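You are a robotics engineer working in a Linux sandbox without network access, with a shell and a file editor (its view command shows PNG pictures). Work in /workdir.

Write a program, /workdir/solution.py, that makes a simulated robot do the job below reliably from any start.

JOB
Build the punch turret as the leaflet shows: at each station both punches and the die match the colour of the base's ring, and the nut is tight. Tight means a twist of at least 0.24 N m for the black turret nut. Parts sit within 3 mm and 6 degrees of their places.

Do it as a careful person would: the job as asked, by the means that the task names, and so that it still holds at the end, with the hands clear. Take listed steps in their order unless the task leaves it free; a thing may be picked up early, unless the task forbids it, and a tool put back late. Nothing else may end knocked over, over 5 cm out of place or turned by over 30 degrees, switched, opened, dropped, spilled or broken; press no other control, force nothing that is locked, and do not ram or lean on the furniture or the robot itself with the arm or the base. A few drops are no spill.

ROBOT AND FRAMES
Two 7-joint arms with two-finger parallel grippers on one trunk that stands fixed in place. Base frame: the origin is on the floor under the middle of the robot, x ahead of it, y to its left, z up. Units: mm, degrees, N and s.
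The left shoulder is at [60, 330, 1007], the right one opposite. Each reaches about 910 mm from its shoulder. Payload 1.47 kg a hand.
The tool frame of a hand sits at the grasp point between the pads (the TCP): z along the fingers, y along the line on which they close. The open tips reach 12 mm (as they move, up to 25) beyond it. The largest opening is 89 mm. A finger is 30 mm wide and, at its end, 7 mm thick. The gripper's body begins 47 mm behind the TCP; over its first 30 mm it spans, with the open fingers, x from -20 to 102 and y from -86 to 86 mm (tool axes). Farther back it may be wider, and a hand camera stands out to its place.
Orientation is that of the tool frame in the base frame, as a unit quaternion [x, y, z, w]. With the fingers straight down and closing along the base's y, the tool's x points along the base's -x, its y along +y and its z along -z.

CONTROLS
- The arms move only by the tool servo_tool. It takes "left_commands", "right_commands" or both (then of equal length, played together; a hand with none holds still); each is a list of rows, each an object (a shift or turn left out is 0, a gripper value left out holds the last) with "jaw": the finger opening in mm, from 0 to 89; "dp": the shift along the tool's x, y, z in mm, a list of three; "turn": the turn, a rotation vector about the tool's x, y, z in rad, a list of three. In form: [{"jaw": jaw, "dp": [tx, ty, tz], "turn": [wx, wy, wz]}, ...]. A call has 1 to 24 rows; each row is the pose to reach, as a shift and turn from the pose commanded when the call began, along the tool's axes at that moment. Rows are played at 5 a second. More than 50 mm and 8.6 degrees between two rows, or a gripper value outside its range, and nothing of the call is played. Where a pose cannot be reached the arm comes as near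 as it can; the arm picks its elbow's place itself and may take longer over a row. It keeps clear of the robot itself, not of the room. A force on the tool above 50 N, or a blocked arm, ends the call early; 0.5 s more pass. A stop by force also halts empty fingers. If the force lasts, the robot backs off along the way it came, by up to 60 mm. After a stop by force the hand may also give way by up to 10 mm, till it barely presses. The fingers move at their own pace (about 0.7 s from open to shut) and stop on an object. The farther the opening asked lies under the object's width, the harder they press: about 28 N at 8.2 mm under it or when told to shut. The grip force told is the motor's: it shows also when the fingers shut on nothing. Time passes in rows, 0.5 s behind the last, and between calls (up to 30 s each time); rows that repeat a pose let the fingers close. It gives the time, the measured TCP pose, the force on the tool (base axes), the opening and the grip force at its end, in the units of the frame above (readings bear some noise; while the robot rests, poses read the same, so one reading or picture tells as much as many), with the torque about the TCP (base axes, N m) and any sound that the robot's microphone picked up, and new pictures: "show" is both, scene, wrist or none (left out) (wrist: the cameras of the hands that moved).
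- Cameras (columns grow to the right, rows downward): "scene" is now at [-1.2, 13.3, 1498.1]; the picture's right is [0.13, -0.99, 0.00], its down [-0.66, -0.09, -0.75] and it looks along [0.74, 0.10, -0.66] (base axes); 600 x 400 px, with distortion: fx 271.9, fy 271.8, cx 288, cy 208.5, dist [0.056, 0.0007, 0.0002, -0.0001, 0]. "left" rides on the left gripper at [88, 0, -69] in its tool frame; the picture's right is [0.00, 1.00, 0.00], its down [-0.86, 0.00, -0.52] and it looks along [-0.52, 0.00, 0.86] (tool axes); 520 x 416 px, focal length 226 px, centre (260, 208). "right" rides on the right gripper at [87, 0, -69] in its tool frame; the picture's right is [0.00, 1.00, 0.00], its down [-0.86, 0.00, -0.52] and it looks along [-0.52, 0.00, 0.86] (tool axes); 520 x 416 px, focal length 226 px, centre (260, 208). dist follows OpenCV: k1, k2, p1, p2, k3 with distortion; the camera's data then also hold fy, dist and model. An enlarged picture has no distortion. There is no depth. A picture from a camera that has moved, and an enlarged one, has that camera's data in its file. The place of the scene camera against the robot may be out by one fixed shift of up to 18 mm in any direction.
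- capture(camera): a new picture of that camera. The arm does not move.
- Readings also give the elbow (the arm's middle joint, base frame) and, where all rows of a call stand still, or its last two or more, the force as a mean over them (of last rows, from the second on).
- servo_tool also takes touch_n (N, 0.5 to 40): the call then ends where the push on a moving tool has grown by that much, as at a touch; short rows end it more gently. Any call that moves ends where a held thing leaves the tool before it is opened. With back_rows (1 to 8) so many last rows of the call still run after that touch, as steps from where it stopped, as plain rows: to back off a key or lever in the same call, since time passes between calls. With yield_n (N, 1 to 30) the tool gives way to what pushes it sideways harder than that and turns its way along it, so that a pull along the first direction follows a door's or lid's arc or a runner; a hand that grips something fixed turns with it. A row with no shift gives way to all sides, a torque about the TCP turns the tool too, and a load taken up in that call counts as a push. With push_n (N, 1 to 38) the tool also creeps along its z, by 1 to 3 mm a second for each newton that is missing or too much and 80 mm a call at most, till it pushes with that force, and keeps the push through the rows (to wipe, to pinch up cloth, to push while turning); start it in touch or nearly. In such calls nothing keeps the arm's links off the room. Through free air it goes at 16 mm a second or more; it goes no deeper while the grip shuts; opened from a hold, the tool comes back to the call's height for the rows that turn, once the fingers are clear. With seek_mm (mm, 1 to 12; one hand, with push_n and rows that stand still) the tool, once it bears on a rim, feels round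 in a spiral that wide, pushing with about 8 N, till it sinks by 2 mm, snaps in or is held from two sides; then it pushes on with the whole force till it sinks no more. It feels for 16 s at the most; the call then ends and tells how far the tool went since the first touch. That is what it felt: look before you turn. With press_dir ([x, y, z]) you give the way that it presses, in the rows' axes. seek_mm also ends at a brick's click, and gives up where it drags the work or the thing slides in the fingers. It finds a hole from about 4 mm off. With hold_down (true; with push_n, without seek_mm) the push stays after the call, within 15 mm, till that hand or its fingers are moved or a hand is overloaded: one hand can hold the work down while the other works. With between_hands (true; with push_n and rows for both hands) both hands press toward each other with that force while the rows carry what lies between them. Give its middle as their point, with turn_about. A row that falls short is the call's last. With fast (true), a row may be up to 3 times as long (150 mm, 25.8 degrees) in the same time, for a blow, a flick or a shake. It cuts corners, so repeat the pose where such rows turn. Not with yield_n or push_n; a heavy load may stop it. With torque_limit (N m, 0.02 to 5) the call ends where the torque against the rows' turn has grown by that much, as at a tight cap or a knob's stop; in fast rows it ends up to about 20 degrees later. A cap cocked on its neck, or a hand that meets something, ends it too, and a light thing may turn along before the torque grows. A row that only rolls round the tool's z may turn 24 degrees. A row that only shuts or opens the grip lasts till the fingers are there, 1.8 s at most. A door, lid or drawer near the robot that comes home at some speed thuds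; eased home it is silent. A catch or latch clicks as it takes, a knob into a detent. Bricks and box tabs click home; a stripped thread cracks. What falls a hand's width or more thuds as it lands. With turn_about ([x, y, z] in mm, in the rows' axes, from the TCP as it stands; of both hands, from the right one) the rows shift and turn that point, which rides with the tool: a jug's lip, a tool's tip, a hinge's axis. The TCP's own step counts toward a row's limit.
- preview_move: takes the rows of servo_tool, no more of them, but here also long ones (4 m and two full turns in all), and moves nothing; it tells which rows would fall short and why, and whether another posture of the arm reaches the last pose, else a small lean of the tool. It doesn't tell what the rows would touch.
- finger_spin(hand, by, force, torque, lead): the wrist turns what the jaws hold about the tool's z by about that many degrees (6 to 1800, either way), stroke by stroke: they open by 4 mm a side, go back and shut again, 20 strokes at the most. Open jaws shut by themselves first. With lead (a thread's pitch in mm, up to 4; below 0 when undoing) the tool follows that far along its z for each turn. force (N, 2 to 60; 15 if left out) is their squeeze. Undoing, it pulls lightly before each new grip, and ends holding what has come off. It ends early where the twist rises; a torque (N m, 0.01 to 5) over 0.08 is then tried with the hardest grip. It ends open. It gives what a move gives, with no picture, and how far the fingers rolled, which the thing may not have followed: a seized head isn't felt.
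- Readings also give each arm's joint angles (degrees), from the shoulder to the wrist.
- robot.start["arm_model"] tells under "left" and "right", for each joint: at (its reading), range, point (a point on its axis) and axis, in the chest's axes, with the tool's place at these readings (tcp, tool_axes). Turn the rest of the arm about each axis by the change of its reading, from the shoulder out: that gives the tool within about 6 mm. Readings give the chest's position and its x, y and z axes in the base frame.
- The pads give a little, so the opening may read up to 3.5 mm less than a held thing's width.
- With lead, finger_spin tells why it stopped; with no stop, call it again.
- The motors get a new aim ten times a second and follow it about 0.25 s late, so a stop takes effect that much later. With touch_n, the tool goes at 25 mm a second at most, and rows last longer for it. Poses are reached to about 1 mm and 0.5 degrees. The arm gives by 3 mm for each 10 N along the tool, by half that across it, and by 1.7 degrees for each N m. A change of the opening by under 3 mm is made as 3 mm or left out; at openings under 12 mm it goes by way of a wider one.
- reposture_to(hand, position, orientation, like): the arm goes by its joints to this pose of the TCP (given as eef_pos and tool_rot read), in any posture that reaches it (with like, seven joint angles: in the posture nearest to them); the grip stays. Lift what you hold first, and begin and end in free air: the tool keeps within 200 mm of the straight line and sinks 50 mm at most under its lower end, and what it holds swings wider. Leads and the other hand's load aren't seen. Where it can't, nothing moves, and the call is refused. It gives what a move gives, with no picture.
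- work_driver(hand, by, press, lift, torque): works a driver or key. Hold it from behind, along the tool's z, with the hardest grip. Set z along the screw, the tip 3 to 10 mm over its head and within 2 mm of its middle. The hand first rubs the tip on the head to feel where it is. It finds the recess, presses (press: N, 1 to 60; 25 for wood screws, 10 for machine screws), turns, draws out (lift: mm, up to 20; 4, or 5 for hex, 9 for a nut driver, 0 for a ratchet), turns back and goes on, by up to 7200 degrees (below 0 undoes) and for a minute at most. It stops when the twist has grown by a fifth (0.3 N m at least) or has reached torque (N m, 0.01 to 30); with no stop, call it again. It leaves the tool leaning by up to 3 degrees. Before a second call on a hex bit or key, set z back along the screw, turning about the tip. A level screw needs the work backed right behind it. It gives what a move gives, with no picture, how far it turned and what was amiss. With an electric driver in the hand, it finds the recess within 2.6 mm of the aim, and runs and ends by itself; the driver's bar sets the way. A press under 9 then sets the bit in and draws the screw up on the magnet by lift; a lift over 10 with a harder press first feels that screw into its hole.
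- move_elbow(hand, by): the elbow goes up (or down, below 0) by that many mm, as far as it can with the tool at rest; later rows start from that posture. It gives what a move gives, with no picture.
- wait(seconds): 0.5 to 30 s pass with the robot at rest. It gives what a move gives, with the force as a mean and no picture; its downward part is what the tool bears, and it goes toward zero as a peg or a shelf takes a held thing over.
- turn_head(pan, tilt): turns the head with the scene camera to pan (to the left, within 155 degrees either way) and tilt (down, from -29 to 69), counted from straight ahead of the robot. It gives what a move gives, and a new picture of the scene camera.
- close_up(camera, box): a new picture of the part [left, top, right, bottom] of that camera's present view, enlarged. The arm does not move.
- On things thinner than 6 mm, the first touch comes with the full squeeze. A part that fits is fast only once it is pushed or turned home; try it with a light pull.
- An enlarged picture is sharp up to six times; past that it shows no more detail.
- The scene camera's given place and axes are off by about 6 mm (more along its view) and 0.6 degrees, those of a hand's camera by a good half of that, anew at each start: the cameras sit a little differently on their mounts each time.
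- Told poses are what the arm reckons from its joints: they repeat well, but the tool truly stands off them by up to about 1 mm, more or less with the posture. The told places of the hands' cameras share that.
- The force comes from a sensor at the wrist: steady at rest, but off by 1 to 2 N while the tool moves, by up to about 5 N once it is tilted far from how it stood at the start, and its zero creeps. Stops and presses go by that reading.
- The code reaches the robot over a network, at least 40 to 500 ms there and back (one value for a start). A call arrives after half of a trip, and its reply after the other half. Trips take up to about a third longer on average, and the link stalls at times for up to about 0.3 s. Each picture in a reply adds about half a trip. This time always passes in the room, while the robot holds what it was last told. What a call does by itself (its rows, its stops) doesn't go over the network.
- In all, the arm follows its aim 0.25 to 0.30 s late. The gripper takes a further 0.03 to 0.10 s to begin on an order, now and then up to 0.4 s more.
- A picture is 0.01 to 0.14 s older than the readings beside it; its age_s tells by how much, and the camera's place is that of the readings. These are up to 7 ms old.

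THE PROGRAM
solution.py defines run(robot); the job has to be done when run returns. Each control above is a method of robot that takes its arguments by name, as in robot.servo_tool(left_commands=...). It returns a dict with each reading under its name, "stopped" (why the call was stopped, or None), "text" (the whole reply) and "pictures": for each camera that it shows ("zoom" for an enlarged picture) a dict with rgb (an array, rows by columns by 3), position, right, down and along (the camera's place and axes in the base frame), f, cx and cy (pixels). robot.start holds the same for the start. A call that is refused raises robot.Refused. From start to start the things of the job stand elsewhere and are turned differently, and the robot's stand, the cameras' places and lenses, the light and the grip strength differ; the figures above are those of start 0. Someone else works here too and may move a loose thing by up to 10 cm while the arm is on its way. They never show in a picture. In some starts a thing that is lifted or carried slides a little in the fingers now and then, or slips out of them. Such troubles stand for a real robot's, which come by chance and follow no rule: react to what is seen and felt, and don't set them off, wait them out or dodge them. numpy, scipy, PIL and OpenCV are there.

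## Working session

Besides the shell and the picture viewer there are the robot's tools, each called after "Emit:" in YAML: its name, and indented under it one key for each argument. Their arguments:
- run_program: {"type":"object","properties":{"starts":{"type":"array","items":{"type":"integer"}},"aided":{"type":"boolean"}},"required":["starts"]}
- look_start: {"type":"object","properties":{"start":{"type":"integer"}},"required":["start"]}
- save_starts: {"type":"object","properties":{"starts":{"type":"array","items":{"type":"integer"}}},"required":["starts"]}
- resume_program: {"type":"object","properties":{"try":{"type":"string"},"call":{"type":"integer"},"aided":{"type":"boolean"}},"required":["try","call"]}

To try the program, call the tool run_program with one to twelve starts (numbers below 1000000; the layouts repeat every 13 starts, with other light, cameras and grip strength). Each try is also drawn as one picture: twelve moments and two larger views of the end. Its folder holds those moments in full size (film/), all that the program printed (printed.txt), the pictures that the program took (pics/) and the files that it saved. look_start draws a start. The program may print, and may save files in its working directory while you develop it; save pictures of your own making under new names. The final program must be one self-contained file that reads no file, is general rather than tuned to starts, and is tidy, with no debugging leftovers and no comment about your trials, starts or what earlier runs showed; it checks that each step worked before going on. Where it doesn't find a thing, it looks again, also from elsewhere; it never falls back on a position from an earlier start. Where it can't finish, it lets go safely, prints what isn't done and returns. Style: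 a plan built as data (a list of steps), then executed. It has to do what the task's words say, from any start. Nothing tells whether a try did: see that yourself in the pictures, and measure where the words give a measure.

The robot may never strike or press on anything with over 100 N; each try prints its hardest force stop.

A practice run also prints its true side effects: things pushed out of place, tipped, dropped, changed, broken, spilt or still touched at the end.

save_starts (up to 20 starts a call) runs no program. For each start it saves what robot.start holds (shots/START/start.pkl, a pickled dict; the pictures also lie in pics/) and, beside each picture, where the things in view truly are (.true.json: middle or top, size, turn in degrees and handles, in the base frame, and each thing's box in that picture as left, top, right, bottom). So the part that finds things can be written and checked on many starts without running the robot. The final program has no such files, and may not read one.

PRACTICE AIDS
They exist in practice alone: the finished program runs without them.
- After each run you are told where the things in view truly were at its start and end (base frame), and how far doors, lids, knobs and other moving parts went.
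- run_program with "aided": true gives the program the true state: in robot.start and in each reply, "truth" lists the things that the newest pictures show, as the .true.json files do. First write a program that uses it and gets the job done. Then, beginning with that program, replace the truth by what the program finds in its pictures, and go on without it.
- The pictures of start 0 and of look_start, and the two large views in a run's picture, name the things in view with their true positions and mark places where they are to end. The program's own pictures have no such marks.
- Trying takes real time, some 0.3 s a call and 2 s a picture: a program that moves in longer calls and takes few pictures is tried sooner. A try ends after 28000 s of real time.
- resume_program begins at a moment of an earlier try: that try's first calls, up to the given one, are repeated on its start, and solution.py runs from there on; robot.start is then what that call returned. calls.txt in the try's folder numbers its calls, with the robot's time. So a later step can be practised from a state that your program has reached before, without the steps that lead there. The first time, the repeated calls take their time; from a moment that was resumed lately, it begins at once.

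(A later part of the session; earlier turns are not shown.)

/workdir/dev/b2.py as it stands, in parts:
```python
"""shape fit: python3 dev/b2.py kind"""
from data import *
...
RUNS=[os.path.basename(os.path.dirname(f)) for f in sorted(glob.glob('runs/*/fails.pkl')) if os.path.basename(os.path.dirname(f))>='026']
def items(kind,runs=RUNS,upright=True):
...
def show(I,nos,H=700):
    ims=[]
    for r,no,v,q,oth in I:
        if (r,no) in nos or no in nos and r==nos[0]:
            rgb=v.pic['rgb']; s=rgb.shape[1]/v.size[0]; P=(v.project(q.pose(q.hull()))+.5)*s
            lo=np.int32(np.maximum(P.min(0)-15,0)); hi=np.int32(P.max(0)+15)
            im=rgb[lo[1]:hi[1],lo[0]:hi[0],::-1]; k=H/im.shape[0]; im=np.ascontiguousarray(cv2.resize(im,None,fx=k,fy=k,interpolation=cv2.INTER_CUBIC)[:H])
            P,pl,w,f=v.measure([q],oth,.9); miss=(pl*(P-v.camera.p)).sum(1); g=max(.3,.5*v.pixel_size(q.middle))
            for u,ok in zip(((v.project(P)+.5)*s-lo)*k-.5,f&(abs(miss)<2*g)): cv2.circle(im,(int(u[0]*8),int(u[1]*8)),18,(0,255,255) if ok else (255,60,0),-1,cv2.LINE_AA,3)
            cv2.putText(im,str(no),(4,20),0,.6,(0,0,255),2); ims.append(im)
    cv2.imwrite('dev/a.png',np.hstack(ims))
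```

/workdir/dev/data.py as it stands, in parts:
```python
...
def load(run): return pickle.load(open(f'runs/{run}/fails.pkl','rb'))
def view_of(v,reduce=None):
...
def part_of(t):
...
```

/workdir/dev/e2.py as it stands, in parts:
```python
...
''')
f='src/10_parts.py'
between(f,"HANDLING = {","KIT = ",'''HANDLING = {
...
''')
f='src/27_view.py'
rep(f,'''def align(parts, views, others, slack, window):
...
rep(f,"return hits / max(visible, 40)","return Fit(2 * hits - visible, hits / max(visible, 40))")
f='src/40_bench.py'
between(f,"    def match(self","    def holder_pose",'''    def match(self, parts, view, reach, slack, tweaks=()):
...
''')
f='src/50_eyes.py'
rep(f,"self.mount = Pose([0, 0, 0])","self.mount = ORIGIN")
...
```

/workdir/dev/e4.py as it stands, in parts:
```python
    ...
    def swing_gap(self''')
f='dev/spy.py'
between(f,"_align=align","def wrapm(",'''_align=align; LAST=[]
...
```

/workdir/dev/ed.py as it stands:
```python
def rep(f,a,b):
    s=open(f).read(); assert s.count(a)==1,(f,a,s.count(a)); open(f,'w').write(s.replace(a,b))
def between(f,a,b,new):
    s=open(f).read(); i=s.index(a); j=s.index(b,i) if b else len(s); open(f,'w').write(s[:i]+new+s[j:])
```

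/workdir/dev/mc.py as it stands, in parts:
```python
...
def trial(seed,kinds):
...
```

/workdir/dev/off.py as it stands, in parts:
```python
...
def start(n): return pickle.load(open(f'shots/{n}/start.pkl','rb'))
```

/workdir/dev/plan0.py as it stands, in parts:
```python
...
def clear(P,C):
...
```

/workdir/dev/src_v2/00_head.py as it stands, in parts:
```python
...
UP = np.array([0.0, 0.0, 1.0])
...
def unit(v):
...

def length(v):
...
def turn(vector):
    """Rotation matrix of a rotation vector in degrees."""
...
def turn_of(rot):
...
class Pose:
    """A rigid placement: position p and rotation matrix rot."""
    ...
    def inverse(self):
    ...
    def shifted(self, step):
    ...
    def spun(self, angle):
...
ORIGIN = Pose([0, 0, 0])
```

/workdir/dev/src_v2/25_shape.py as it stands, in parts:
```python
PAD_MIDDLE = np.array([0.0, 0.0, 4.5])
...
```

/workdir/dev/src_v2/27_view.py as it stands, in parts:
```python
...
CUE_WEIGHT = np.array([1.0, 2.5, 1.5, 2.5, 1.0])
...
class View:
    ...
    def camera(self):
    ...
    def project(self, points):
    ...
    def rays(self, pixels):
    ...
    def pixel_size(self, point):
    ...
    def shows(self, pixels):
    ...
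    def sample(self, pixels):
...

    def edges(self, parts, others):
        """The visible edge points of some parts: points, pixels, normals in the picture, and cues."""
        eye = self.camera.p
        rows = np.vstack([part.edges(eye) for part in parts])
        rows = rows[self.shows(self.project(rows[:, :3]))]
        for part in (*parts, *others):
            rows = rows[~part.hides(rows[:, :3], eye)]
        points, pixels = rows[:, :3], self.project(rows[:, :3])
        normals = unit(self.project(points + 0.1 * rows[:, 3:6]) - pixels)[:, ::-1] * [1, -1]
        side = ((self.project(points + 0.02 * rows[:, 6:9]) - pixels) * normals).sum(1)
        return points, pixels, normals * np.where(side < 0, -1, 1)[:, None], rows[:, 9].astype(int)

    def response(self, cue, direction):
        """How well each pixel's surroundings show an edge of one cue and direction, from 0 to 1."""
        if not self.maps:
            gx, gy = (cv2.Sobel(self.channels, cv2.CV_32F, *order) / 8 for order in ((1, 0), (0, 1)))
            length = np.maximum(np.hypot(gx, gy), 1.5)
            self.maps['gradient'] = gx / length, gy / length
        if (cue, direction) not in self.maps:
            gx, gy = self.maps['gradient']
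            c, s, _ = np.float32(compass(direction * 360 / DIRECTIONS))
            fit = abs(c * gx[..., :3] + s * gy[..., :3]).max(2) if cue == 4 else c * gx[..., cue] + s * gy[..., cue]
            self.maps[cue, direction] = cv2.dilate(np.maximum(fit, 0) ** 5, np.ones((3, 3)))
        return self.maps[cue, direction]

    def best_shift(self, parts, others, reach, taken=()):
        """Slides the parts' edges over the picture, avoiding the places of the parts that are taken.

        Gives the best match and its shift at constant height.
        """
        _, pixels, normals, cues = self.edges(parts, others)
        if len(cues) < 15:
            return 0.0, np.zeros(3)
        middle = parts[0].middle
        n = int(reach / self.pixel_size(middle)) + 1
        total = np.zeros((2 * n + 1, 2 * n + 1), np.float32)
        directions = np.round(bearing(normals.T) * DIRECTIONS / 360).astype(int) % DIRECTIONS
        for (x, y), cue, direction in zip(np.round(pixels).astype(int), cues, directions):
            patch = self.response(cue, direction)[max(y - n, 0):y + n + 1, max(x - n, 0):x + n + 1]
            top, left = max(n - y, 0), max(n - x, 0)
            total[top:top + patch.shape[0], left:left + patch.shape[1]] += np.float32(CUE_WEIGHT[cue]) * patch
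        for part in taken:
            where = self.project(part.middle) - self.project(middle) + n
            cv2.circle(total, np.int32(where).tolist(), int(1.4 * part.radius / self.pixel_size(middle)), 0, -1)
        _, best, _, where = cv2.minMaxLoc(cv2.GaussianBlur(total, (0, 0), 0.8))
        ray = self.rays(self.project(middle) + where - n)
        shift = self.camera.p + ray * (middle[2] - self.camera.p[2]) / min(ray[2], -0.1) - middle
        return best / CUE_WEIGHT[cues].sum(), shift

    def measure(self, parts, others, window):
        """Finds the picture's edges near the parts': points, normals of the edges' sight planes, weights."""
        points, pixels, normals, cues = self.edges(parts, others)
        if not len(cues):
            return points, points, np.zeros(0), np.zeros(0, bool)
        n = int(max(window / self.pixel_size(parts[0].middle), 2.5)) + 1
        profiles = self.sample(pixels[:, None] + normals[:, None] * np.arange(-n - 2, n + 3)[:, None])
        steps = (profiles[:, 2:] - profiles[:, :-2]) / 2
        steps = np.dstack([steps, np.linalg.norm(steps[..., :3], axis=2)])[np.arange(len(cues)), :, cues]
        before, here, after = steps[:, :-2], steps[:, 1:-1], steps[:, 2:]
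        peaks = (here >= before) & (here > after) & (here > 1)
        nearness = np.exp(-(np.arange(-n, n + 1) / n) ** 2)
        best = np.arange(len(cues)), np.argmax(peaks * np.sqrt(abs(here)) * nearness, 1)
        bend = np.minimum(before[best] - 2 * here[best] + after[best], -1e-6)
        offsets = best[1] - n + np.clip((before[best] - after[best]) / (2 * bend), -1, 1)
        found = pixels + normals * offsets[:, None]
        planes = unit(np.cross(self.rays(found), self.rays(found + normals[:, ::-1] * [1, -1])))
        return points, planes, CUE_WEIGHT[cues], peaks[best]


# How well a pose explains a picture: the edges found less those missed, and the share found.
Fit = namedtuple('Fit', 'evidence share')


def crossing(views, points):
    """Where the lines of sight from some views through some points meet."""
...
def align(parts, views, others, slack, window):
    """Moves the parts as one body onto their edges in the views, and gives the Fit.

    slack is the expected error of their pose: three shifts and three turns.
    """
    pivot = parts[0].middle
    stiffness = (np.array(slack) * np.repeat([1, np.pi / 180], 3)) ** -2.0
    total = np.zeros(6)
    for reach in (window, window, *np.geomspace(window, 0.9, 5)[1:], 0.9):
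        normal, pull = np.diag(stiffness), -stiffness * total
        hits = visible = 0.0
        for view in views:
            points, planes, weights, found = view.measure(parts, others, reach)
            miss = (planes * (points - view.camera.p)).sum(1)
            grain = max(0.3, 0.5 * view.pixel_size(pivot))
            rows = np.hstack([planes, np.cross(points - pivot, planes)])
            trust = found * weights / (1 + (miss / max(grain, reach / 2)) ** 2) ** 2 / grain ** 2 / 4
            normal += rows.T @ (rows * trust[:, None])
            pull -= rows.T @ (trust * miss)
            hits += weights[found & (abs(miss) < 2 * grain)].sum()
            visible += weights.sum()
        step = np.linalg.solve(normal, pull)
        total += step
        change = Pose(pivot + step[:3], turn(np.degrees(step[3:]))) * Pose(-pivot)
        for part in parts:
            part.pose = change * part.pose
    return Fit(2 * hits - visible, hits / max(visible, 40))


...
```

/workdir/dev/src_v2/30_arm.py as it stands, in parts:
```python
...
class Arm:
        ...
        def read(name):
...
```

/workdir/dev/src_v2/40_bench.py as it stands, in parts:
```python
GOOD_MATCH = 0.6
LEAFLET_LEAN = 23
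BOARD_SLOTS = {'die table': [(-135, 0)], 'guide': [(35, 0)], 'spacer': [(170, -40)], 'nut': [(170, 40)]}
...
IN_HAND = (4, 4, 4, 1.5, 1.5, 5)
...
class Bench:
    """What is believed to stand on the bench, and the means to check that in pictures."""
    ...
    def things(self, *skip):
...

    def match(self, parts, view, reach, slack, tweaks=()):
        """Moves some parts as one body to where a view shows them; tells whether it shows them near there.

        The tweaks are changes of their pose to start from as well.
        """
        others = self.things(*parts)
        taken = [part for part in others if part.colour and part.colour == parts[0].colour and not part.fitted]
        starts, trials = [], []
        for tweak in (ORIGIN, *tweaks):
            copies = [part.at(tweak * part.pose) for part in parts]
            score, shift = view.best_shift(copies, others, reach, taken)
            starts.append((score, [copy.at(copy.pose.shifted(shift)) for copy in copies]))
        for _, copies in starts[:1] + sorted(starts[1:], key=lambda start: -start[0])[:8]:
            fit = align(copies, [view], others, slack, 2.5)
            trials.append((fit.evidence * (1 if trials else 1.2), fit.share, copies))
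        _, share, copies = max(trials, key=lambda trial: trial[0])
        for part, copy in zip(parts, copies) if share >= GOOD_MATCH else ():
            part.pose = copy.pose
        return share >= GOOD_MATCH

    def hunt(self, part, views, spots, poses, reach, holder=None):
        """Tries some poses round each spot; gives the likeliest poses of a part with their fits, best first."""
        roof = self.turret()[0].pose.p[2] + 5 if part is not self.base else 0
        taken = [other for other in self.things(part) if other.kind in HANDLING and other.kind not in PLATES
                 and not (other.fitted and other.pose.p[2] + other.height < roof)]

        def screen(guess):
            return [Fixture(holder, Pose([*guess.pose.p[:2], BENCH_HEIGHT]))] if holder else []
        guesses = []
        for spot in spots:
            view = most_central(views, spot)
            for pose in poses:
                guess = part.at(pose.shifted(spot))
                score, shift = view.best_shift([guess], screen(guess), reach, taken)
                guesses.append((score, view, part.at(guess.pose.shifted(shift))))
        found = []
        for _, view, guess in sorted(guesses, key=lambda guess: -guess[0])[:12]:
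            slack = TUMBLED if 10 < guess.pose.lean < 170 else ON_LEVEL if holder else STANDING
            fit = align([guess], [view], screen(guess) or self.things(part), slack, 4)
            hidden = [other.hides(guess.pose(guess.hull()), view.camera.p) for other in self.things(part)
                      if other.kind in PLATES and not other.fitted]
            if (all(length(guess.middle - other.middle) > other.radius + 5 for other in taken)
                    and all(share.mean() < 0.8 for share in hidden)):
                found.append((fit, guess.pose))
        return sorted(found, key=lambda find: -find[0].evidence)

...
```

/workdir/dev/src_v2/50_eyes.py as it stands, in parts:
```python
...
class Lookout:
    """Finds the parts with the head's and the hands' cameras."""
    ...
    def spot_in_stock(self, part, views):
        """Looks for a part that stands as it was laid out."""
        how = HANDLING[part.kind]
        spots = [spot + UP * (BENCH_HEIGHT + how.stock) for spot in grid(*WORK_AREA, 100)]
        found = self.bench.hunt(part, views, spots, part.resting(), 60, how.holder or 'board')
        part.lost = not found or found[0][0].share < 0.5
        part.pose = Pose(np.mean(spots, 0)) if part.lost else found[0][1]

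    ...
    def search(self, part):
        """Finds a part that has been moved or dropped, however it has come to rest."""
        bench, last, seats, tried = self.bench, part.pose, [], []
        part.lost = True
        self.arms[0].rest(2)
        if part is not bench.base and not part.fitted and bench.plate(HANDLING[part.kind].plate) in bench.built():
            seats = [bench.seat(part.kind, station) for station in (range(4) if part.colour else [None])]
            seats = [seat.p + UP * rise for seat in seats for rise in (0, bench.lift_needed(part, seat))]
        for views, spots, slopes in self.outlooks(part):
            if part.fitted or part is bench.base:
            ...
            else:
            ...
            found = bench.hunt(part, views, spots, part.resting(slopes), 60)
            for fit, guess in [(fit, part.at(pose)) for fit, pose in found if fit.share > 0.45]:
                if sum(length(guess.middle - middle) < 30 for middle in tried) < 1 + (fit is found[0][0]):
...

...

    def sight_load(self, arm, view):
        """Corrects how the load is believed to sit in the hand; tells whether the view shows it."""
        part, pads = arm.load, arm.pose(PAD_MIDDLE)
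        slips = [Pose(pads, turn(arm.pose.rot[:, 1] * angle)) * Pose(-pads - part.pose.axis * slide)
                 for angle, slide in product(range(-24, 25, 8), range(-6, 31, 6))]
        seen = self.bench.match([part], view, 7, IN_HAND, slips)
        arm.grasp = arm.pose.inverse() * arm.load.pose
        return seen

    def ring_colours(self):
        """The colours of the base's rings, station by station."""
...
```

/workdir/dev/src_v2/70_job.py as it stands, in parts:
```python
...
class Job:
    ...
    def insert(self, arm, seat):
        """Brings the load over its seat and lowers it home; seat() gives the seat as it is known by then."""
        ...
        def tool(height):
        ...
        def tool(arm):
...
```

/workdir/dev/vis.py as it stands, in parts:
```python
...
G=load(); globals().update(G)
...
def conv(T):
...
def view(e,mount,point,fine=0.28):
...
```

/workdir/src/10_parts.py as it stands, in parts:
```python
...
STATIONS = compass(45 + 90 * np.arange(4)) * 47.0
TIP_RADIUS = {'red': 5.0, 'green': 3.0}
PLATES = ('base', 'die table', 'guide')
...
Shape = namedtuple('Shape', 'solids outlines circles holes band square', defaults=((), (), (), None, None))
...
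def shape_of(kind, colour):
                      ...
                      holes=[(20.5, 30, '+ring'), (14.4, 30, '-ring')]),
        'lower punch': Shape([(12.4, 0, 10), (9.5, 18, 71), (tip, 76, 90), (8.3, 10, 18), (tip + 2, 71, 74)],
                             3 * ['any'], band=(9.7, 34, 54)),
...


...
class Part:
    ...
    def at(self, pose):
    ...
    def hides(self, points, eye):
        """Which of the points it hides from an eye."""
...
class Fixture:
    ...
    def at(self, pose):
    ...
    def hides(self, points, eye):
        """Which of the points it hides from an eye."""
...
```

View /workdir/dev/a.png

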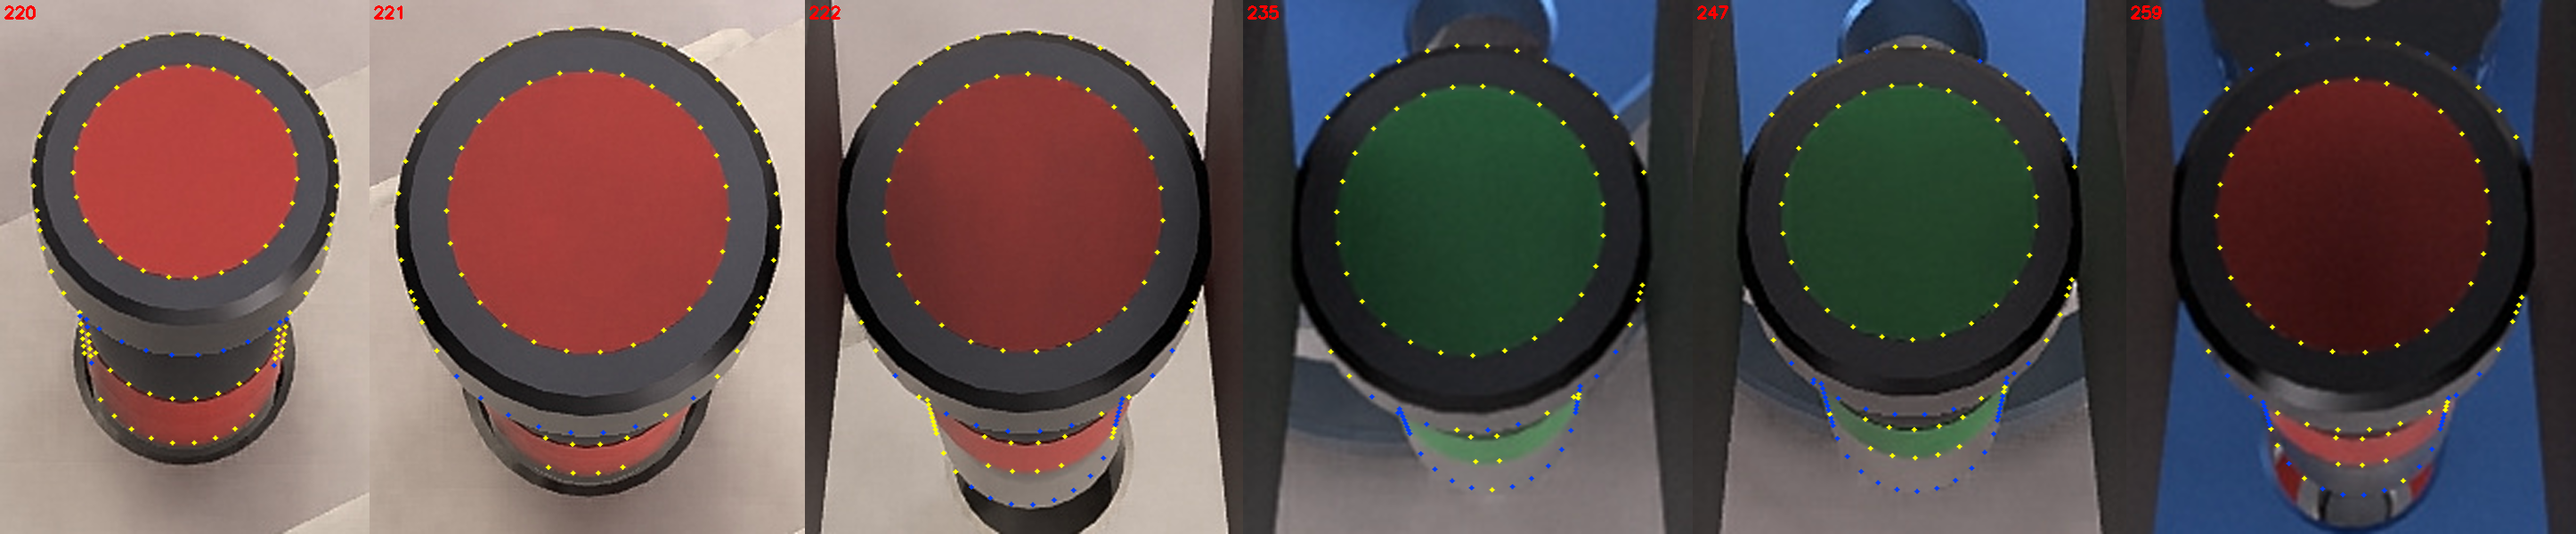

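```bash
cd /workdir; python3 - <<'E'
import sys; sys.path.insert(0,'dev')
from ed import *
f='src/10_parts.py'
between(f,"        'lower punch': Shape(","    }[kind]","""        'lower punch': Shape([(12.6, 0, 8), (9.6, 18, 72), (tip, 76, 88.4), (8.3, 8, 18), (5, 72, 76), (2, 88, 90)],
                             3 * ['any'], [(tip - 0.65, 90, '-dark')], band=(9.8, 34.2, 54.4)),
        'die table': Shape([(67.7, 0, 26.7), (17.8, 26.7, 49)], 2 * ['any'], holes=[(15.9, 26.7, '+any')], square=49),
        'die': Shape([(14.8, 0, 22)], band=(14.9, 8.3, 13.3), circles=[
            (13.7, 22, f'+{colour}'), (9, 22, f'-{colour}'), (14.3, 0, '+any'), (tip, 0, '+dark')]),
        'spacer': Shape([(18, 0, 42)], ['any'], [(r, z, cue) for z in (0, 42)
                                                 for r, cue in ((17.9, '+brass'), (13.3, '-brass'))]),
        'guide': Shape([(67.6, 0, 21.6), (17.7, 21.6, 36)], ['blue', 'any'], holes=[(10.4, 21.6, '+any')], square=36),
        'nut': Shape([(17.8, 0, 16)], ['dark'], [(5.1, 0, '+any'), (5.1, 16, '+any')]),
        'upper punch': Shape([(tip, 0, 16), (9.4, 16, 85), (12.3, 85, 94.2), (9, 94, 95)], 3 * ['dark'],
                             [(9.05, 95, f'+{colour}')], band=(9.8, 45, 61.5)),
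""")
rep(f,"{'red': 5.0, 'green': 3.0}","{'red': 5.6, 'green': 3.6}")
f='src/40_bench.py'
between(f,"    def match(self","    def hunt(self",'''    def match(self, parts, view, reach, slack, doubts=(), content=CLEAR_MATCH):
        """Moves some parts as one body to where a view shows them; tells whether it shows them near there.

        Each doubt is a set of changes of their pose to start from as well, unless the share found is enough by then.
        """
        others = self.things(*parts)
        taken = [part for part in others if part.colour and part.colour == parts[0].colour and not part.fitted]

        def best_of(changes):
            starts = []
            for change in changes:
                copies = [part.at(change * part.pose) for part in parts]
                score, shift = view.best_shift(copies, others, reach, taken)
                starts.append((score, [copy.at(copy.pose.shifted(shift)) for copy in copies]))
            return max(((align(copies, [view], others, slack, 2.5), copies)
                        for _, copies in sorted(starts, key=lambda start: -start[0])[:8]), key=lambda trial: trial[0])
        fit, moved = best_of([ORIGIN])
        for changes in doubts:
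            if fit.share < content:
                fit, moved = max((fit, moved), best_of(changes),
                                 key=lambda trial: trial[0].evidence - 25 * (trial[0] is not fit))
        for part, copy in zip(parts, moved) if fit.share >= GOOD_MATCH else ():
            part.pose = copy.pose
        return fit.share >= GOOD_MATCH

''')
rep(f,"GOOD_MATCH = 0.6\n","GOOD_MATCH, CLEAR_MATCH = 0.6, 0.67\n")
f='src/50_eyes.py'
between(f,"    def sight_load(self","    def ring_colours",'''    def sight_load(self, arm, view, content=CLEAR_MATCH):
        """Corrects how the load is believed to sit in the hand; tells whether the view shows it."""
        part, pads = arm.load, arm.pose(PAD_MIDDLE)
        slides = [Pose(-part.pose.axis * slide) for slide in range(-6, 31, 6)]
        tilts = [Pose(pads, turn(arm.pose.rot[:, 1] * angle)) * Pose(-pads) * slide
                 for angle, slide in product((-24, -16, -8, 8, 16, 24), slides)]
        seen = self.bench.match([part], view, 7, IN_HAND, (slides, tilts), content)
        arm.grasp = arm.pose.inverse() * part.pose
        return seen

''')
E
cat > dev/b4.py <<'E'
"""in-hand views: nominal test, and detection of made-up slips"""
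from b2 import *
import types
B=Bench(); rng=np.random.default_rng(0)
for kind in sys.argv[1:]:
  I=[i for i in items(kind) if abs(i[2].raw_jaw-2*[s for s in i[3].shape.solids if 8.5<s[0]<19][-1][0])<4] if 0 else None
  out=[]
  for r in RUNS:
    for e in load(r):
        if e['tag']!='match' or e['own'][0][0]!=kind or not e['truth'] or tuple(e['extra'][1][1])!=(4,4,4,1.5,1.5,5): continue
        own=part_of(e['own'][0]); T=[t for t in conv(e['truth']) if (t.kind,t.colour)==(own.kind,own.colour)]
        if not T: continue
        t=min(T,key=lambda t:length(t.middle-own.middle))
        if t.t['tilt']>1 or length(t.middle-own.middle)>40: continue
        if kind in PLATES: t.pose=Pose(t.pose.p).spun(own.pose.yaw)
        v=view_of(e['views'][0]); B.parts=[part_of(p) for i,p in enumerate(e['parts']) if i not in e['idx']]; B.fixtures=[part_of(p) for p in e['fixtures']]
        s,d=v.best_shift([t],B.things(),3.5); t.pose=t.pose.shifted(d); align([t],[v],B.things(),(2,2,.3,.3,.3,1),2); true=t.pose; tool=Pose(*e['views'][0][2])
        row=[]
        for ang,sl in ((0,0),(0,4),(0,10),(0,20),(5,0),(-5,0),(10,5),(-10,5)):
            if sl>t.height/2: continue
            pads=tool(PAD_MIDDLE); p=t.at(Pose(pads,turn(tool.rot[:,1]*ang))*Pose(-pads+UP*sl)*true)
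            arm=types.SimpleNamespace(load=p,pose=tool); ok=Lookout(None,B,[]).sight_load(arm,v)
            row.append((ok,length((p.pose.p-true.p)[:2]),p.pose.p[2]-true.p[2],length(turn_of(p.pose.rot@true.rot.T)[:2])))
        out.append(row); print(r[-1],e['no'],' | '.join(f"{'' if o else 'NO '}{a:.1f} {b:.1f} {c:.0f}" for o,a,b,c in row))
E
python3 dev/b4.py 'lower punch' 'upper punch'
```

```text
3 19 0.1 -0.3 0 | 0.2 0.4 0 | 0.9 9.6 1 | 2.7 26.4 2 | 7.6 2.3 5 | 0.2 -6.5 1 | 0.1 -0.2 0 | 0.2 -1.9 0
3 20 0.0 0.9 0 | 0.0 1.6 0 | 1.0 13.0 1 | 1.9 24.3 2 | 7.3 3.8 5 | 0.1 -3.8 1 | 0.1 1.7 0 | 0.1 -1.9 0
3 22 0.1 0.1 0 | 0.1 0.6 0 | 0.1 1.4 0 | 0.0 -1.0 0 | 0.1 -1.0 0 | 0.2 -1.5 1 | 0.1 2.0 0 | 0.0 -0.9 0
3 24 0.1 0.8 0 | 0.9 1.2 1 | 0.2 2.6 0 | 0.1 1.1 0 | 0.1 -0.6 0 | 0.2 -0.9 0 | 0.1 2.3 0 | 0.1 -0.6 0
3 29 0.2 -0.9 0 | 0.2 -0.3 0 | 0.2 -1.2 0 | 0.2 -1.5 0 | 8.7 -27.0 8 | 0.3 -6.4 2 | 5.6 5.2 11 | 0.2 -1.3 0
3 30 0.3 1.3 0 | 0.3 1.9 0 | 1.1 10.2 1 | 2.5 24.7 2 | 8.1 2.3 6 | 0.1 -0.9 0 | 0.4 2.8 1 | 0.2 0.6 0
3 32 0.1 0.5 0 | 0.2 1.0 0 | 0.2 1.7 0 | 0.1 -0.0 0 | 7.0 8.3 7 | 0.2 -4.5 1 | 6.6 4.4 11 | 0.1 0.0 0
3 43 0.4 0.6 0 | 0.3 1.1 1 | 0.3 2.1 1 | 1.9 20.5 2 | 7.8 2.4 6 | 0.3 -2.7 0 | 9.5 -9.5 11 | 0.4 0.1 0
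3 44 0.1 0.7 0 | 0.1 1.4 0 | 1.5 17.1 2 | 2.6 28.7 2 | 7.7 1.5 5 | 0.1 -2.1 0 | 0.1 2.2 0 | 0.1 0.1 0
3 46 0.1 -0.9 0 | 0.1 -0.4 0 | 0.1 0.3 0 | 2.1 21.5 2 | 7.5 1.7 5 | 0.2 -6.0 1 | 0.2 -5.5 1 | 0.1 -1.2 0
3 48 0.8 -0.3 1 | 0.8 0.3 1 | 0.9 1.4 1 | 0.0 -1.7 0 | 7.6 -18.3 8 | 1.1 -2.5 1 | 5.4 5.7 11 | 0.1 -1.7 0
3 53 0.1 0.1 0 | 0.1 0.4 0 | 0.4 2.6 1 | 2.4 24.0 2 | 5.9 -25.5 6 | 0.0 -4.9 1 | 0.1 1.1 0 | 0.1 -0.5 0
3 54 0.1 1.6 0 | 0.1 2.2 0 | 1.2 13.8 1 | 2.1 25.3 2 | 7.3 4.3 6 | 0.1 -2.7 1 | 0.1 4.2 1 | 0.1 0.2 0
3 56 0.2 -1.1 0 | 0.2 -0.7 0 | 0.8 7.2 0 | 0.2 -0.9 0 | 7.3 3.2 6 | 0.2 -3.2 1 | 0.2 0.1 0 | 0.2 -2.3 1
3 58 0.1 -0.0 0 | 0.1 0.5 0 | 0.1 0.6 0 | 0.1 0.2 0 | 7.4 -22.1 8 | 5.1 -2.8 4 | 9.6 -12.7 11 | 0.1 -0.7 0
3 63 0.1 0.4 0 | 0.1 0.8 0 | 0.2 1.6 0 | 0.2 -0.6 0 | 6.5 -21.8 7 | 0.4 -7.6 2 | 0.1 1.2 0 | 0.2 -0.6 0
3 64 0.2 -0.0 0 | 0.2 0.5 0 | 0.7 6.6 1 | 1.9 18.0 2 | 5.7 -23.9 5 | 0.3 -4.8 2 | 0.2 1.7 0 | 0.2 -0.3 0
3 105 0.2 -0.1 0 | 0.2 0.3 0 | 0.2 0.3 0 | 0.2 0.1 0 | 0.3 -0.8 0 | 0.4 -1.7 1 | 0.2 0.6 0 | 0.3 -0.4 0
3 107 0.1 -0.3 0 | 0.3 0.4 0 | 0.1 -0.4 0 | 0.0 -0.1 0 | 0.1 -1.0 0 | 2.0 -1.3 2 | 0.1 -0.1 0 | 0.1 -0.9 0
3 109 0.2 -0.2 0 | 0.2 0.1 0 | 0.2 -0.3 0 | 0.2 -0.4 0 | 4.4 2.6 4 | 0.1 -1.3 1 | 0.3 0.5 0 | 0.1 -0.5 0
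4 18 0.2 -1.4 0 | 0.2 -1.1 0 | 0.8 4.1 0 | 3.7 19.6 2 | 1.6 -1.6 2 | 0.5 0.6 1 | 0.4 -3.0 0 | 5.2 8.5 9
4 19 0.4 -2.3 0 | 0.3 -1.6 0 | 0.3 -1.6 0 | 4.2 21.5 2 | 0.7 -5.1 1 | 0.9 1.2 1 | 0.4 -2.8 0 | 5.3 8.8 9
4 21 0.1 -0.9 0 | 0.0 -0.4 0 | 0.4 2.5 0 | 0.1 -0.6 0 | 0.5 -4.1 1 | 0.5 -3.7 1 | 0.0 -0.4 0 | 10.0 -15.2 11
4 23 0.2 -0.4 0 | 0.1 0.4 0 | 0.3 3.0 1 | 3.0 21.2 3 | 0.3 -0.1 0 | 0.2 2.0 1 | 0.3 -2.0 0 | 4.8 7.1 9
4 30 0.1 -0.5 0 | 0.1 0.2 0 | 0.2 -1.7 0 | 0.1 -1.1 0 | 0.2 -2.1 0 | 0.3 -5.9 1 | 13.3 9.9 11 | 0.2 -2.0 0
4 31 0.1 0.4 0 | 0.2 1.2 0 | 1.1 8.1 1 | 0.1 0.8 0 | 0.2 -3.0 1 | 0.2 -4.0 1 | 13.0 10.4 11 | 0.1 -1.5 0
4 33 0.1 -0.4 0 | 0.2 0.1 0 | 0.1 -0.7 0 | 0.1 -0.2 0 | 0.1 -1.8 1 | 0.1 -2.3 1 | 0.1 -0.2 0 | 0.1 -1.7 1
4 35 0.1 0.5 0 | 0.1 1.4 0 | 0.1 0.1 0 | 0.1 0.9 0 | 0.2 -1.5 1 | 0.2 -2.7 1 | 0.1 2.4 1 | 0.1 -0.3 0
4 40 0.1 -1.0 0 | 0.1 -0.6 0 | 1.2 11.3 1 | 0.1 -1.4 0 | 8.2 -27.3 7 | 0.2 -6.7 1 | 0.1 1.6 0 | 0.1 -1.5 0
4 41 0.0 -0.4 0 | 0.0 0.0 0 | 0.8 7.2 1 | 0.1 -1.0 0 | 8.7 -0.5 5 | 0.1 -4.1 1 | 9.4 -23.2 9 | 0.2 -3.2 1
4 42 0.0 0.1 0 | 0.0 0.4 0 | 0.9 8.7 1 | 2.4 21.3 2 | 8.4 1.2 6 | 0.1 -2.6 1 | 6.8 -5.4 10 | 0.0 -0.4 0
4 66 0.1 0.4 0 | 0.1 0.8 0 | 0.2 2.1 0 | 0.0 -0.9 0 | 4.0 0.1 3 | 4.0 1.2 3 | 7.6 9.8 10 | 0.0 -0.8 0
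4 68 0.4 -0.3 0 | 0.3 0.1 0 | 0.4 -0.5 0 | 2.6 17.2 1 | 1.8 0.3 1 | 4.0 -4.9 3 | 0.4 3.1 1 | 0.4 -1.4 0
4 75 0.1 -0.1 0 | 0.1 0.3 0 | 1.2 10.2 1 | 0.1 -0.6 0 | 5.1 -28.3 5 | 0.2 -3.1 1 | 12.4 9.6 11 | 0.1 -1.3 0
4 76 0.2 1.1 0 | 0.2 1.9 0 | 1.3 12.3 1 | 0.2 1.5 0 | 5.9 -27.0 5 | 0.1 -4.4 1 | 9.6 -22.9 10 | 0.1 -0.5 0
3 222 0.4 -0.8 0 | 0.4 -0.5 0 | 0.4 -0.3 0 | 0.3 0.3 0 | 7.2 -1.7 4 | 0.5 -1.1 0 | 15.6 -0.5 9 | 2.2 -5.2 2
3 223 2.4 -0.3 1 | 2.4 -0.1 1 | 2.4 0.1 1 | 2.4 0.0 1 | 7.2 -1.3 4 | 4.2 0.2 3 | 15.4 -0.1 9 | 11.1 -1.2 6
3 225 1.7 -0.2 1 | 1.6 0.0 1 | 1.7 0.6 1 | 1.7 -0.1 1 | 7.8 -1.0 5 | 5.0 0.9 3 | 15.4 0.1 9 | 7.6 -0.7 5
3 227 0.5 -0.1 0 | 0.5 0.1 0 | 0.4 0.7 0 | 0.4 1.0 0 | 7.6 -0.9 4 | 0.6 -1.1 1 | 15.3 0.3 9 | 7.5 -0.6 4
3 229 0.5 -0.7 0 | 0.2 -0.4 0 | 1.5 0.3 1 | 4.1 2.6 2 | 7.4 -1.3 4 | 7.6 1.3 4 | 15.6 -0.5 9 | 14.6 3.8 8
3 234 0.4 -0.4 0 | 0.4 -0.2 0 | 0.4 0.0 0 | 0.4 -0.6 0 | 9.5 -1.2 6 | 0.5 -0.6 0 | 15.6 -0.1 9 | 2.0 -3.7 2
3 235 1.4 0.1 1 | 1.2 0.3 1 | 3.0 0.6 2 | 3.3 -0.7 2 | 9.5 -0.5 6 | 1.8 -0.1 1 | 15.5 0.5 9 | 1.6 -1.1 1
3 241 0.5 -0.1 0 | 0.5 0.1 0 | 0.5 0.4 0 | 0.5 -0.0 0 | 7.7 -0.2 5 | 6.1 0.7 4 | 15.7 0.7 10 | 14.9 3.6 9
3 246 0.1 -0.4 0 | 0.1 -0.3 0 | 0.1 0.0 0 | 0.1 0.4 0 | 7.3 -1.5 4 | 0.2 -0.8 0 | 14.6 -0.3 9 | 0.2 -0.9 0
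3 247 1.1 -0.1 1 | 1.2 0.1 1 | 1.6 0.4 1 | 4.2 -1.4 2 | 7.4 -1.0 4 | 1.2 -0.4 1 | 15.1 0.3 9 | 1.4 -1.4 1
3 251 0.5 -0.3 0 | 0.6 -0.1 0 | 0.8 0.2 0 | 0.4 -0.4 0 | 6.4 -0.5 4 | 5.1 -0.1 3 | 16.1 0.0 10 | 11.6 2.0 7
3 256 0.1 -0.9 0 | 0.1 -0.7 0 | 1.4 -0.2 1 | 0.1 0.0 0 | 9.5 -1.7 5 | 0.1 -1.2 0 | 15.7 -0.5 9 | 3.3 -1.1 2
3 257 0.3 0.0 0 | 0.3 0.2 0 | 0.3 0.5 0 | 0.3 0.1 0 | 7.0 -0.7 4 | 0.5 -0.1 0 | 15.5 0.4 9 | 0.8 -1.1 1
3 259 0.5 -0.1 0 | 0.5 0.1 0 | 0.4 0.4 0 | 0.3 -0.6 0 | 6.9 -0.6 4 | 0.6 -2.5 1 | 15.8 0.6 10 | 6.6 -0.2 4
3 261 0.6 -0.0 0 | 0.8 0.2 0 | 1.2 0.5 1 | 2.1 1.0 1 | 6.4 -0.6 4 | 6.3 0.9 4 | 15.5 -0.1 9 | 14.6 3.7 9
```

```bash
cd /workdir; python3 - <<'E'
import sys; sys.path.insert(0,'dev')
from ed import *
f='src/27_view.py'
between(f,"    def edges(self, parts, others):","    def response(",'''    def edges(self, parts, others):
        """The visible edge points of some parts: points, pixels, normals in the picture, cues and weights."""
        eye = self.camera.p
        rows = np.vstack([part.edges(eye) for part in parts])
        rows = rows[self.shows(self.project(rows[:, :3]))]
        for part in (*parts, *others):
            rows = rows[~part.hides(rows[:, :3], eye)]
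        points, pixels, cues = rows[:, :3], self.project(rows[:, :3]), rows[:, 9].astype(int)
        normals = unit(self.project(points + 0.1 * rows[:, 3:6]) - pixels)[:, ::-1] * [1, -1]
        side = ((self.project(points + 0.02 * rows[:, 6:9]) - pixels) * normals).sum(1)
        broadside = np.linalg.norm(np.cross(rows[:, 3:6], unit(points - eye)), axis=1)
        return points, pixels, normals * np.where(side < 0, -1, 1)[:, None], cues, CUE_WEIGHT[cues] * broadside

''')
rep(f,"        _, pixels, normals, cues = self.edges(parts, others)\n","        _, pixels, normals, cues, weights = self.edges(parts, others)\n")
rep(f,"for (x, y), cue, direction in zip(np.round(pixels).astype(int), cues, directions):","for (x, y), cue, direction, weight in zip(np.round(pixels).astype(int), cues, directions, np.float32(weights)):")
rep(f,"np.float32(CUE_WEIGHT[cue]) * patch","weight * patch")
rep(f,"return best / CUE_WEIGHT[cues].sum(), shift","return best / (weights.sum() + 10), shift")
between(f,"    def measure(self","# How well a pose",'''    def measure(self, parts, others, window):
        """Finds the picture's edges near the parts': points, normals of the edges' sight planes, weights, clarity."""
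        points, pixels, normals, cues, weights = self.edges(parts, others)
        if not len(cues):
            return points, points, weights, weights
        n, tangents = int(max(window / self.pixel_size(parts[0].middle), 2.5)) + 1, normals[:, ::-1] * [1, -1]
        lines = pixels[:, None] + normals[:, None] * np.arange(-n - 2, n + 3)[:, None]
        left, right = (self.sample(lines + side * tangents[:, None]) for side in (-1, 1))

        def of_cue(steps):
            return np.dstack([steps, np.linalg.norm(steps[..., :3], axis=2)])[np.arange(len(cues)), :, cues]
        steps = of_cue((left + right)[:, 2:] - (left + right)[:, :-2]) / 4
        before, here, after = steps[:, :-2], steps[:, 1:-1], steps[:, 2:]
        square_on = here ** 2 / (here ** 2 + of_cue((right - left)[:, 2:-2] / 2) ** 2 + 1e-9)
        clarity = ((here >= before) & (here > after)) * np.clip(here / PAR[0] - PAR[1], 0, 1) * square_on ** PAR[2]
        nearness = np.exp(-(np.arange(-n, n + 1) / n) ** 2)
        best = np.arange(len(cues)), np.argmax(clarity * np.sqrt(abs(here)) * nearness, 1)
        bend = np.minimum(before[best] - 2 * here[best] + after[best], -1e-6)
        offsets = best[1] - n + np.clip((before[best] - after[best]) / (2 * bend), -1, 1)
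        found = pixels + normals * offsets[:, None]
        return points, unit(np.cross(self.rays(found), self.rays(found + tangents))), weights, clarity[best]


PAR = [1, 0.5, 2, 2]
''')
rep(f,"points, planes, weights, found = view.measure","points, planes, weights, clarity = view.measure")
rep(f,"trust = found * weights","trust = clarity * weights")
rep(f,"hits += weights[found & (abs(miss) < 2 * grain)].sum()","hits += (weights * clarity / (1 + (miss / (PAR[3] * grain)) ** 4)).sum()")
for f in ('dev/spy.py','dev/vis.py','dev/b2.py'):
    s=open(f).read().replace("f&(abs(miss)<2*g)","(f>.5)&(abs(miss)<1.5*g)"); open(f,'w').write(s)
E
cat > dev/b5.py <<'E'
"""margins of right against wrong in-hand poses"""
from b2 import *
def inhand(kind):
  out=[]
  for r in RUNS:
    for e in load(r):
        if e['tag']!='match' or e['own'][0][0]!=kind or not e['truth'] or tuple(e['extra'][1][1])!=(4,4,4,1.5,1.5,5): continue
        own=part_of(e['own'][0]); T=[t for t in conv(e['truth']) if (t.kind,t.colour)==(own.kind,own.colour)]
        if not T: continue
        t=min(T,key=lambda t:length(t.middle-own.middle))
        if t.t['tilt']>1 or length(t.middle-own.middle)>40: continue
        if kind in PLATES: t.pose=Pose(t.pose.p).spun(own.pose.yaw)
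        v=view_of(e['views'][0]); oth=[part_of(p) for i,p in enumerate(e['parts']) if i not in e['idx'] and p[2] is not None and not p[5]]+[part_of(p) for p in e['fixtures']]
        oth=[o for o in oth if length(o.middle-t.middle)<200]
        s,d=v.best_shift([t],oth,3.5); t.pose=t.pose.shifted(d); align([t],[v],oth,(2,2,.3,.3,.3,1),2); tool=Pose(*e['views'][0][2]); pads=tool(PAD_MIDDLE); S=[]
        for ang,sl in product((0,-5,5,-10,10),(0,-20,-10,10,20)):
            p=t.at(Pose(pads,turn(tool.rot[:,1]*ang))*Pose(-pads+UP*sl)*t.pose); s,d=v.best_shift([p],oth,7); S.append(p.pose.shifted(d))
        v.maps={}; out.append((r,e['no'],v,t,oth,S))
  return out
def margins(I,verbose=False):
    R=[]
    for r,no,v,t,oth,S in I:
        good=[];bad=[]
        for s in S:
            p=t.at(s); f=align([p],[v],oth,IN_HAND,2.5); e=(length((p.pose.p-t.pose.p)[:2]),abs(p.pose.p[2]-t.pose.p[2]),length(turn_of(p.pose.rot@t.pose.rot.T)[:2]))
            if e[0]<2.5 and e[1]<4 and e[2]<2.5: good.append(f)
            elif e[0]>4 or e[1]>7 or e[2]>4: bad.append(f)
        g=good[0] if good else Fit(-99,0); b=max(bad,default=Fit(-99,0)); bs=max([x.share for x in bad],default=0)
        R.append((g.evidence,b.evidence,g.share,bs,len(good)))
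        if verbose: print(r[-1],no,np.round(R[-1],2))
    R=np.array(R); d=R[:,0]-R[:,1]; ds=R[:,2]-R[:,3]
    return f'ev margin min {d.min():.0f} p15 {np.percentile(d,15):.0f} med {np.median(d):.0f} | share good min {R[:,2].min():.2f} med {np.median(R[:,2]):.2f} bad max {R[:,3].max():.2f} med {np.median(R[:,3]):.2f} margin min {ds.min():.2f} p15 {np.percentile(ds,15):.2f} med {np.median(ds):.2f} conv {R[:,4].mean():.1f}'
if __name__=='__main__':
  for kind in sys.argv[1:]:
    I=inhand(kind)
    for par in ([.01,99,0,2],[1,.5,2,2],[1,.5,2,1.3],[1,.5,5,1.3],[2,.3,3,1.3],[2,.3,3,1],[4,.1,3,1.3]):
        G['PAR'][:]=par; print(kind,par,margins(I),flush=True)
E
(time python3 dev/b5.py 'lower punch' > dev/o1.txt 2>&1 &) ; python3 dev/b5.py 'upper punch' spacer; sleep 100; cat dev/o1.txt
```

```text
upper punch [0.01, 99, 0, 2] ev margin min -16 p15 -10 med -3 | share good min 0.81 med 0.88 bad max 1.00 med 0.98 margin min -0.16 p15 -0.14 med -0.07 conv 4.3
upper punch [1, 0.5, 2, 2] ev margin min -11 p15 -10 med -2 | share good min 0.79 med 0.86 bad max 0.98 med 0.96 margin min -0.16 p15 -0.14 med -0.09 conv 4.5
upper punch [1, 0.5, 2, 1.3] ev margin min -16 p15 -13 med -6 | share good min 0.76 med 0.84 bad max 0.97 med 0.93 margin min -0.16 p15 -0.15 med -0.10 conv 4.5
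upper punch [1, 0.5, 5, 1.3] ev margin min -17 p15 -13 med -8 | share good min 0.74 med 0.83 bad max 0.96 med 0.91 margin min -0.16 p15 -0.15 med -0.09 conv 4.5
upper punch [2, 0.3, 3, 1.3] ev margin min -19 p15 -12 med -6 | share good min 0.67 med 0.82 bad max 0.97 med 0.91 margin min -0.17 p15 -0.13 med -0.08 conv 4.5
upper punch [2, 0.3, 3, 1] ev margin min -19 p15 -10 med -4 | share good min 0.65 med 0.82 bad max 0.95 med 0.89 margin min -0.16 p15 -0.12 med -0.08 conv 4.5
upper punch [4, 0.1, 3, 1.3] ev margin min -21 p15 -16 med -5 | share good min 0.46 med 0.61 bad max 0.91 med 0.71 margin min -0.13 p15 -0.12 med -0.04 conv 3.7
spacer [0.01, 99, 0, 2] ev margin min -3 p15 -2 med -1 | share good min 0.99 med 1.00 bad max 1.00 med 1.00 margin min -0.00 p15 -0.00 med -0.00 conv 3.2
spacer [1, 0.5, 2, 2] ev margin min -4 p15 -4 med -2 | share good min 0.93 med 0.97 bad max 0.99 med 0.97 margin min -0.01 p15 -0.01 med -0.00 conv 3.2
spacer [1, 0.5, 2, 1.3] ev margin min -3 p15 -2 med 0 | share good min 0.92 med 0.96 bad max 0.98 med 0.96 margin min -0.01 p15 -0.01 med -0.00 conv 3.2
spacer [1, 0.5, 5, 1.3] ev margin min -3 p15 -2 med 1 | share good min 0.89 med 0.95 bad max 0.97 med 0.95 margin min -0.01 p15 -0.01 med -0.00 conv 3.0
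spacer [2, 0.3, 3, 1.3] ev margin min -5 p15 -3 med 0 | share good min 0.81 med 0.87 bad max 0.96 med 0.87 margin min -0.01 p15 -0.01 med -0.00 conv 3.2
spacer [2, 0.3, 3, 1] ev margin min -4 p15 -3 med 0 | share good min 0.80 med 0.86 bad max 0.95 med 0.86 margin min -0.01 p15 -0.01 med -0.00 conv 3.2
spacer [4, 0.1, 3, 1.3] ev margin min -5 p15 -3 med -0 | share good min 0.67 med 0.71 bad max 0.86 med 0.72 margin min -0.01 p15 -0.01 med -0.00 conv 3.0
lower punch [0.01, 99, 0, 2] ev margin min 8 p15 14 med 22 | share good min 0.69 med 0.82 bad max 0.86 med 0.77 margin min -0.07 p15 -0.00 med 0.07 conv 2.8
lower punch [1, 0.5, 2, 2] ev margin min 13 p15 17 med 25 | share good min 0.63 med 0.75 bad max 0.78 med 0.66 margin min -0.01 p15 0.05 med 0.10 conv 3.0
lower punch [1, 0.5, 2, 1.3] ev margin min 18 p15 30 med 39 | share good min 0.59 med 0.71 bad max 0.71 med 0.56 margin min 0.04 p15 0.10 med 0.15 conv 3.0
lower punch [1, 0.5, 5, 1.3] ev margin min 12 p15 27 med 37 | share good min 0.56 med 0.67 bad max 0.65 med 0.51 margin min 0.02 p15 0.11 med 0.15 conv 3.0
lower punch [2, 0.3, 3, 1.3] ev margin min -1 p15 18 med 34 | share good min 0.53 med 0.65 bad max 0.68 med 0.50 margin min -0.02 p15 0.08 med 0.13 conv 2.9
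lower punch [2, 0.3, 3, 1] ev margin min 1 p15 21 med 35 | share good min 0.50 med 0.61 bad max 0.63 med 0.46 margin min 0.01 p15 0.10 med 0.15 conv 2.9
lower punch [4, 0.1, 3, 1.3] ev margin min -15 p15 9 med 21 | share good min 0.47 med 0.58 bad max 0.65 med 0.48 margin min -0.08 p15 0.03 med 0.10 conv 2.6
real	1m33.749s
user	1m33.143s
sys	0m0.341s
```

```bash
cd /workdir; python3 - <<'E'
import sys; sys.path.insert(0,'dev')
from ed import *
f='src/27_view.py'
rep(f,"np.clip(here / PAR[0] - PAR[1], 0, 1) * square_on ** PAR[2]","np.clip(here - 0.5, 0, 1) * square_on ** 2")
rep(f,"PAR = [1, 0.5, 2, 2]\n","")
rep(f,"(PAR[3] * grain)","(1.3 * grain)")
f='src/40_bench.py'
between(f,"    def match(self","    def hunt(self",'''    def match(self, parts, view, reach, slack, slips=()):
        """Moves some parts as one body to where a view shows them; tells whether it shows them near there.

        The slips are changes of their pose to start from as well; one is believed only if it fits much better.
        """
        others = self.things(*parts)
        taken = [part for part in others if part.colour and part.colour == parts[0].colour and not part.fitted]

        def best_of(changes):
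            starts = []
            for change in changes:
                copies = [part.at(change * part.pose) for part in parts]
                score, shift = view.best_shift(copies, others, reach, taken)
                starts.append((score, [copy.at(copy.pose.shifted(shift)) for copy in copies]))
            return max(((align(copies, [view], others, slack, 2.5), copies)
                        for _, copies in sorted(starts, key=lambda start: -start[0])[:8]), key=lambda trial: trial[0])
        fit, moved = best_of([ORIGIN])
        if slips and fit.share < CLEAR_MATCH:
            slipped = best_of(slips)
            if slipped[0].evidence > fit.evidence + 20:
                fit, moved = slipped
        for part, copy in zip(parts, moved) if fit.share >= GOOD_MATCH else ():
            part.pose = copy.pose
        return fit.share >= GOOD_MATCH

''')
rep(f,"GOOD_MATCH, CLEAR_MATCH = 0.6, 0.67\n","FAINT_MATCH, GOOD_MATCH, CLEAR_MATCH = 0.38, 0.5, 0.8\n")
f='src/50_eyes.py'
between(f,"    def sight_load(self","    def ring_colours",'''    def sight_load(self, arm, view):
        """Corrects how the load is believed to sit in the hand; tells whether the view shows it."""
        part, pads = arm.load, arm.pose(PAD_MIDDLE)
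        slips = [Pose(pads, turn(arm.pose.rot[:, 1] * angle)) * Pose(-pads - part.pose.axis * slide)
                 for angle, slide in product((-22, -13, -6, 0, 6, 13, 22), range(-6, 31, 6))]
        seen = self.bench.match([part], view, 7, IN_HAND, slips)
        arm.grasp = arm.pose.inverse() * part.pose
        return seen

''')
rep(f,"found[0][0].share < 0.5","found[0][0].share < FAINT_MATCH")
rep(f,"if fit.share > 0.45]","if fit.share > FAINT_MATCH]")
E
cat > dev/b6.py <<'E'
"""replay of all logged matches"""
from b2 import *
import collections
R=collections.defaultdict(list); B=Bench(); _al=G['align']; last=[]
def al(*a): f=_al(*a); last.append(f); return f
G['align']=al
for r in sys.argv[1:] or RUNS:
    for e in load(r):
        if e['tag']!='match': continue
        own=[part_of(p) for p in e['extra'][0]]; v=view_of(e['views'][0]); B.parts=[part_of(p) for i,p in enumerate(e['parts']) if i not in e['idx']]; B.fixtures=[part_of(p) for p in e['fixtures']]
        reach,slack=e['extra'][1]; last.clear(); ok=B.match(own,view_of(e['views'][0]),reach,slack); p=own[0]
        T=[t for t in conv(e['truth']) if (t.kind,t.colour)==(p.kind,p.colour)]; t=min(T,key=lambda t:length(t.middle-p.middle)) if T else p
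        er=p.middle-t.middle; R[p.kind].append((last[0].share,e['extra'][3][1],length(er[:2]),er[2]))
        if last[0].share<.6 or abs(er[2])>3 or length(er[:2])>2.5: print(r,e['no'],p,'new %.2f old %.2f'%R[p.kind][-1][:2],er.round(1),getattr(t,'t',{}).get('tilt'))
for k,a in R.items(): a=np.array(a); print(k,len(a),'new',np.percentile(a[:,0],[5,20,50]),'old',np.percentile(a[:,1],[5,20,50]),'xy',np.percentile(a[:,2],[50,90]),'z',np.percentile(a[:,3],[10,50,90]))
E
python3 dev/b6.py
```

```text
Traceback (most recent call last):
  File "/workdir/dev/b6.py", line 13, in <module>
    er=p.middle-t.middle; R[p.kind].append((last[0].share,e['extra'][3][1],length(er[:2]),er[2]))
                                                          ~~~~~~~~~~~~~^^^
IndexError: invalid index to scalar variable.
```

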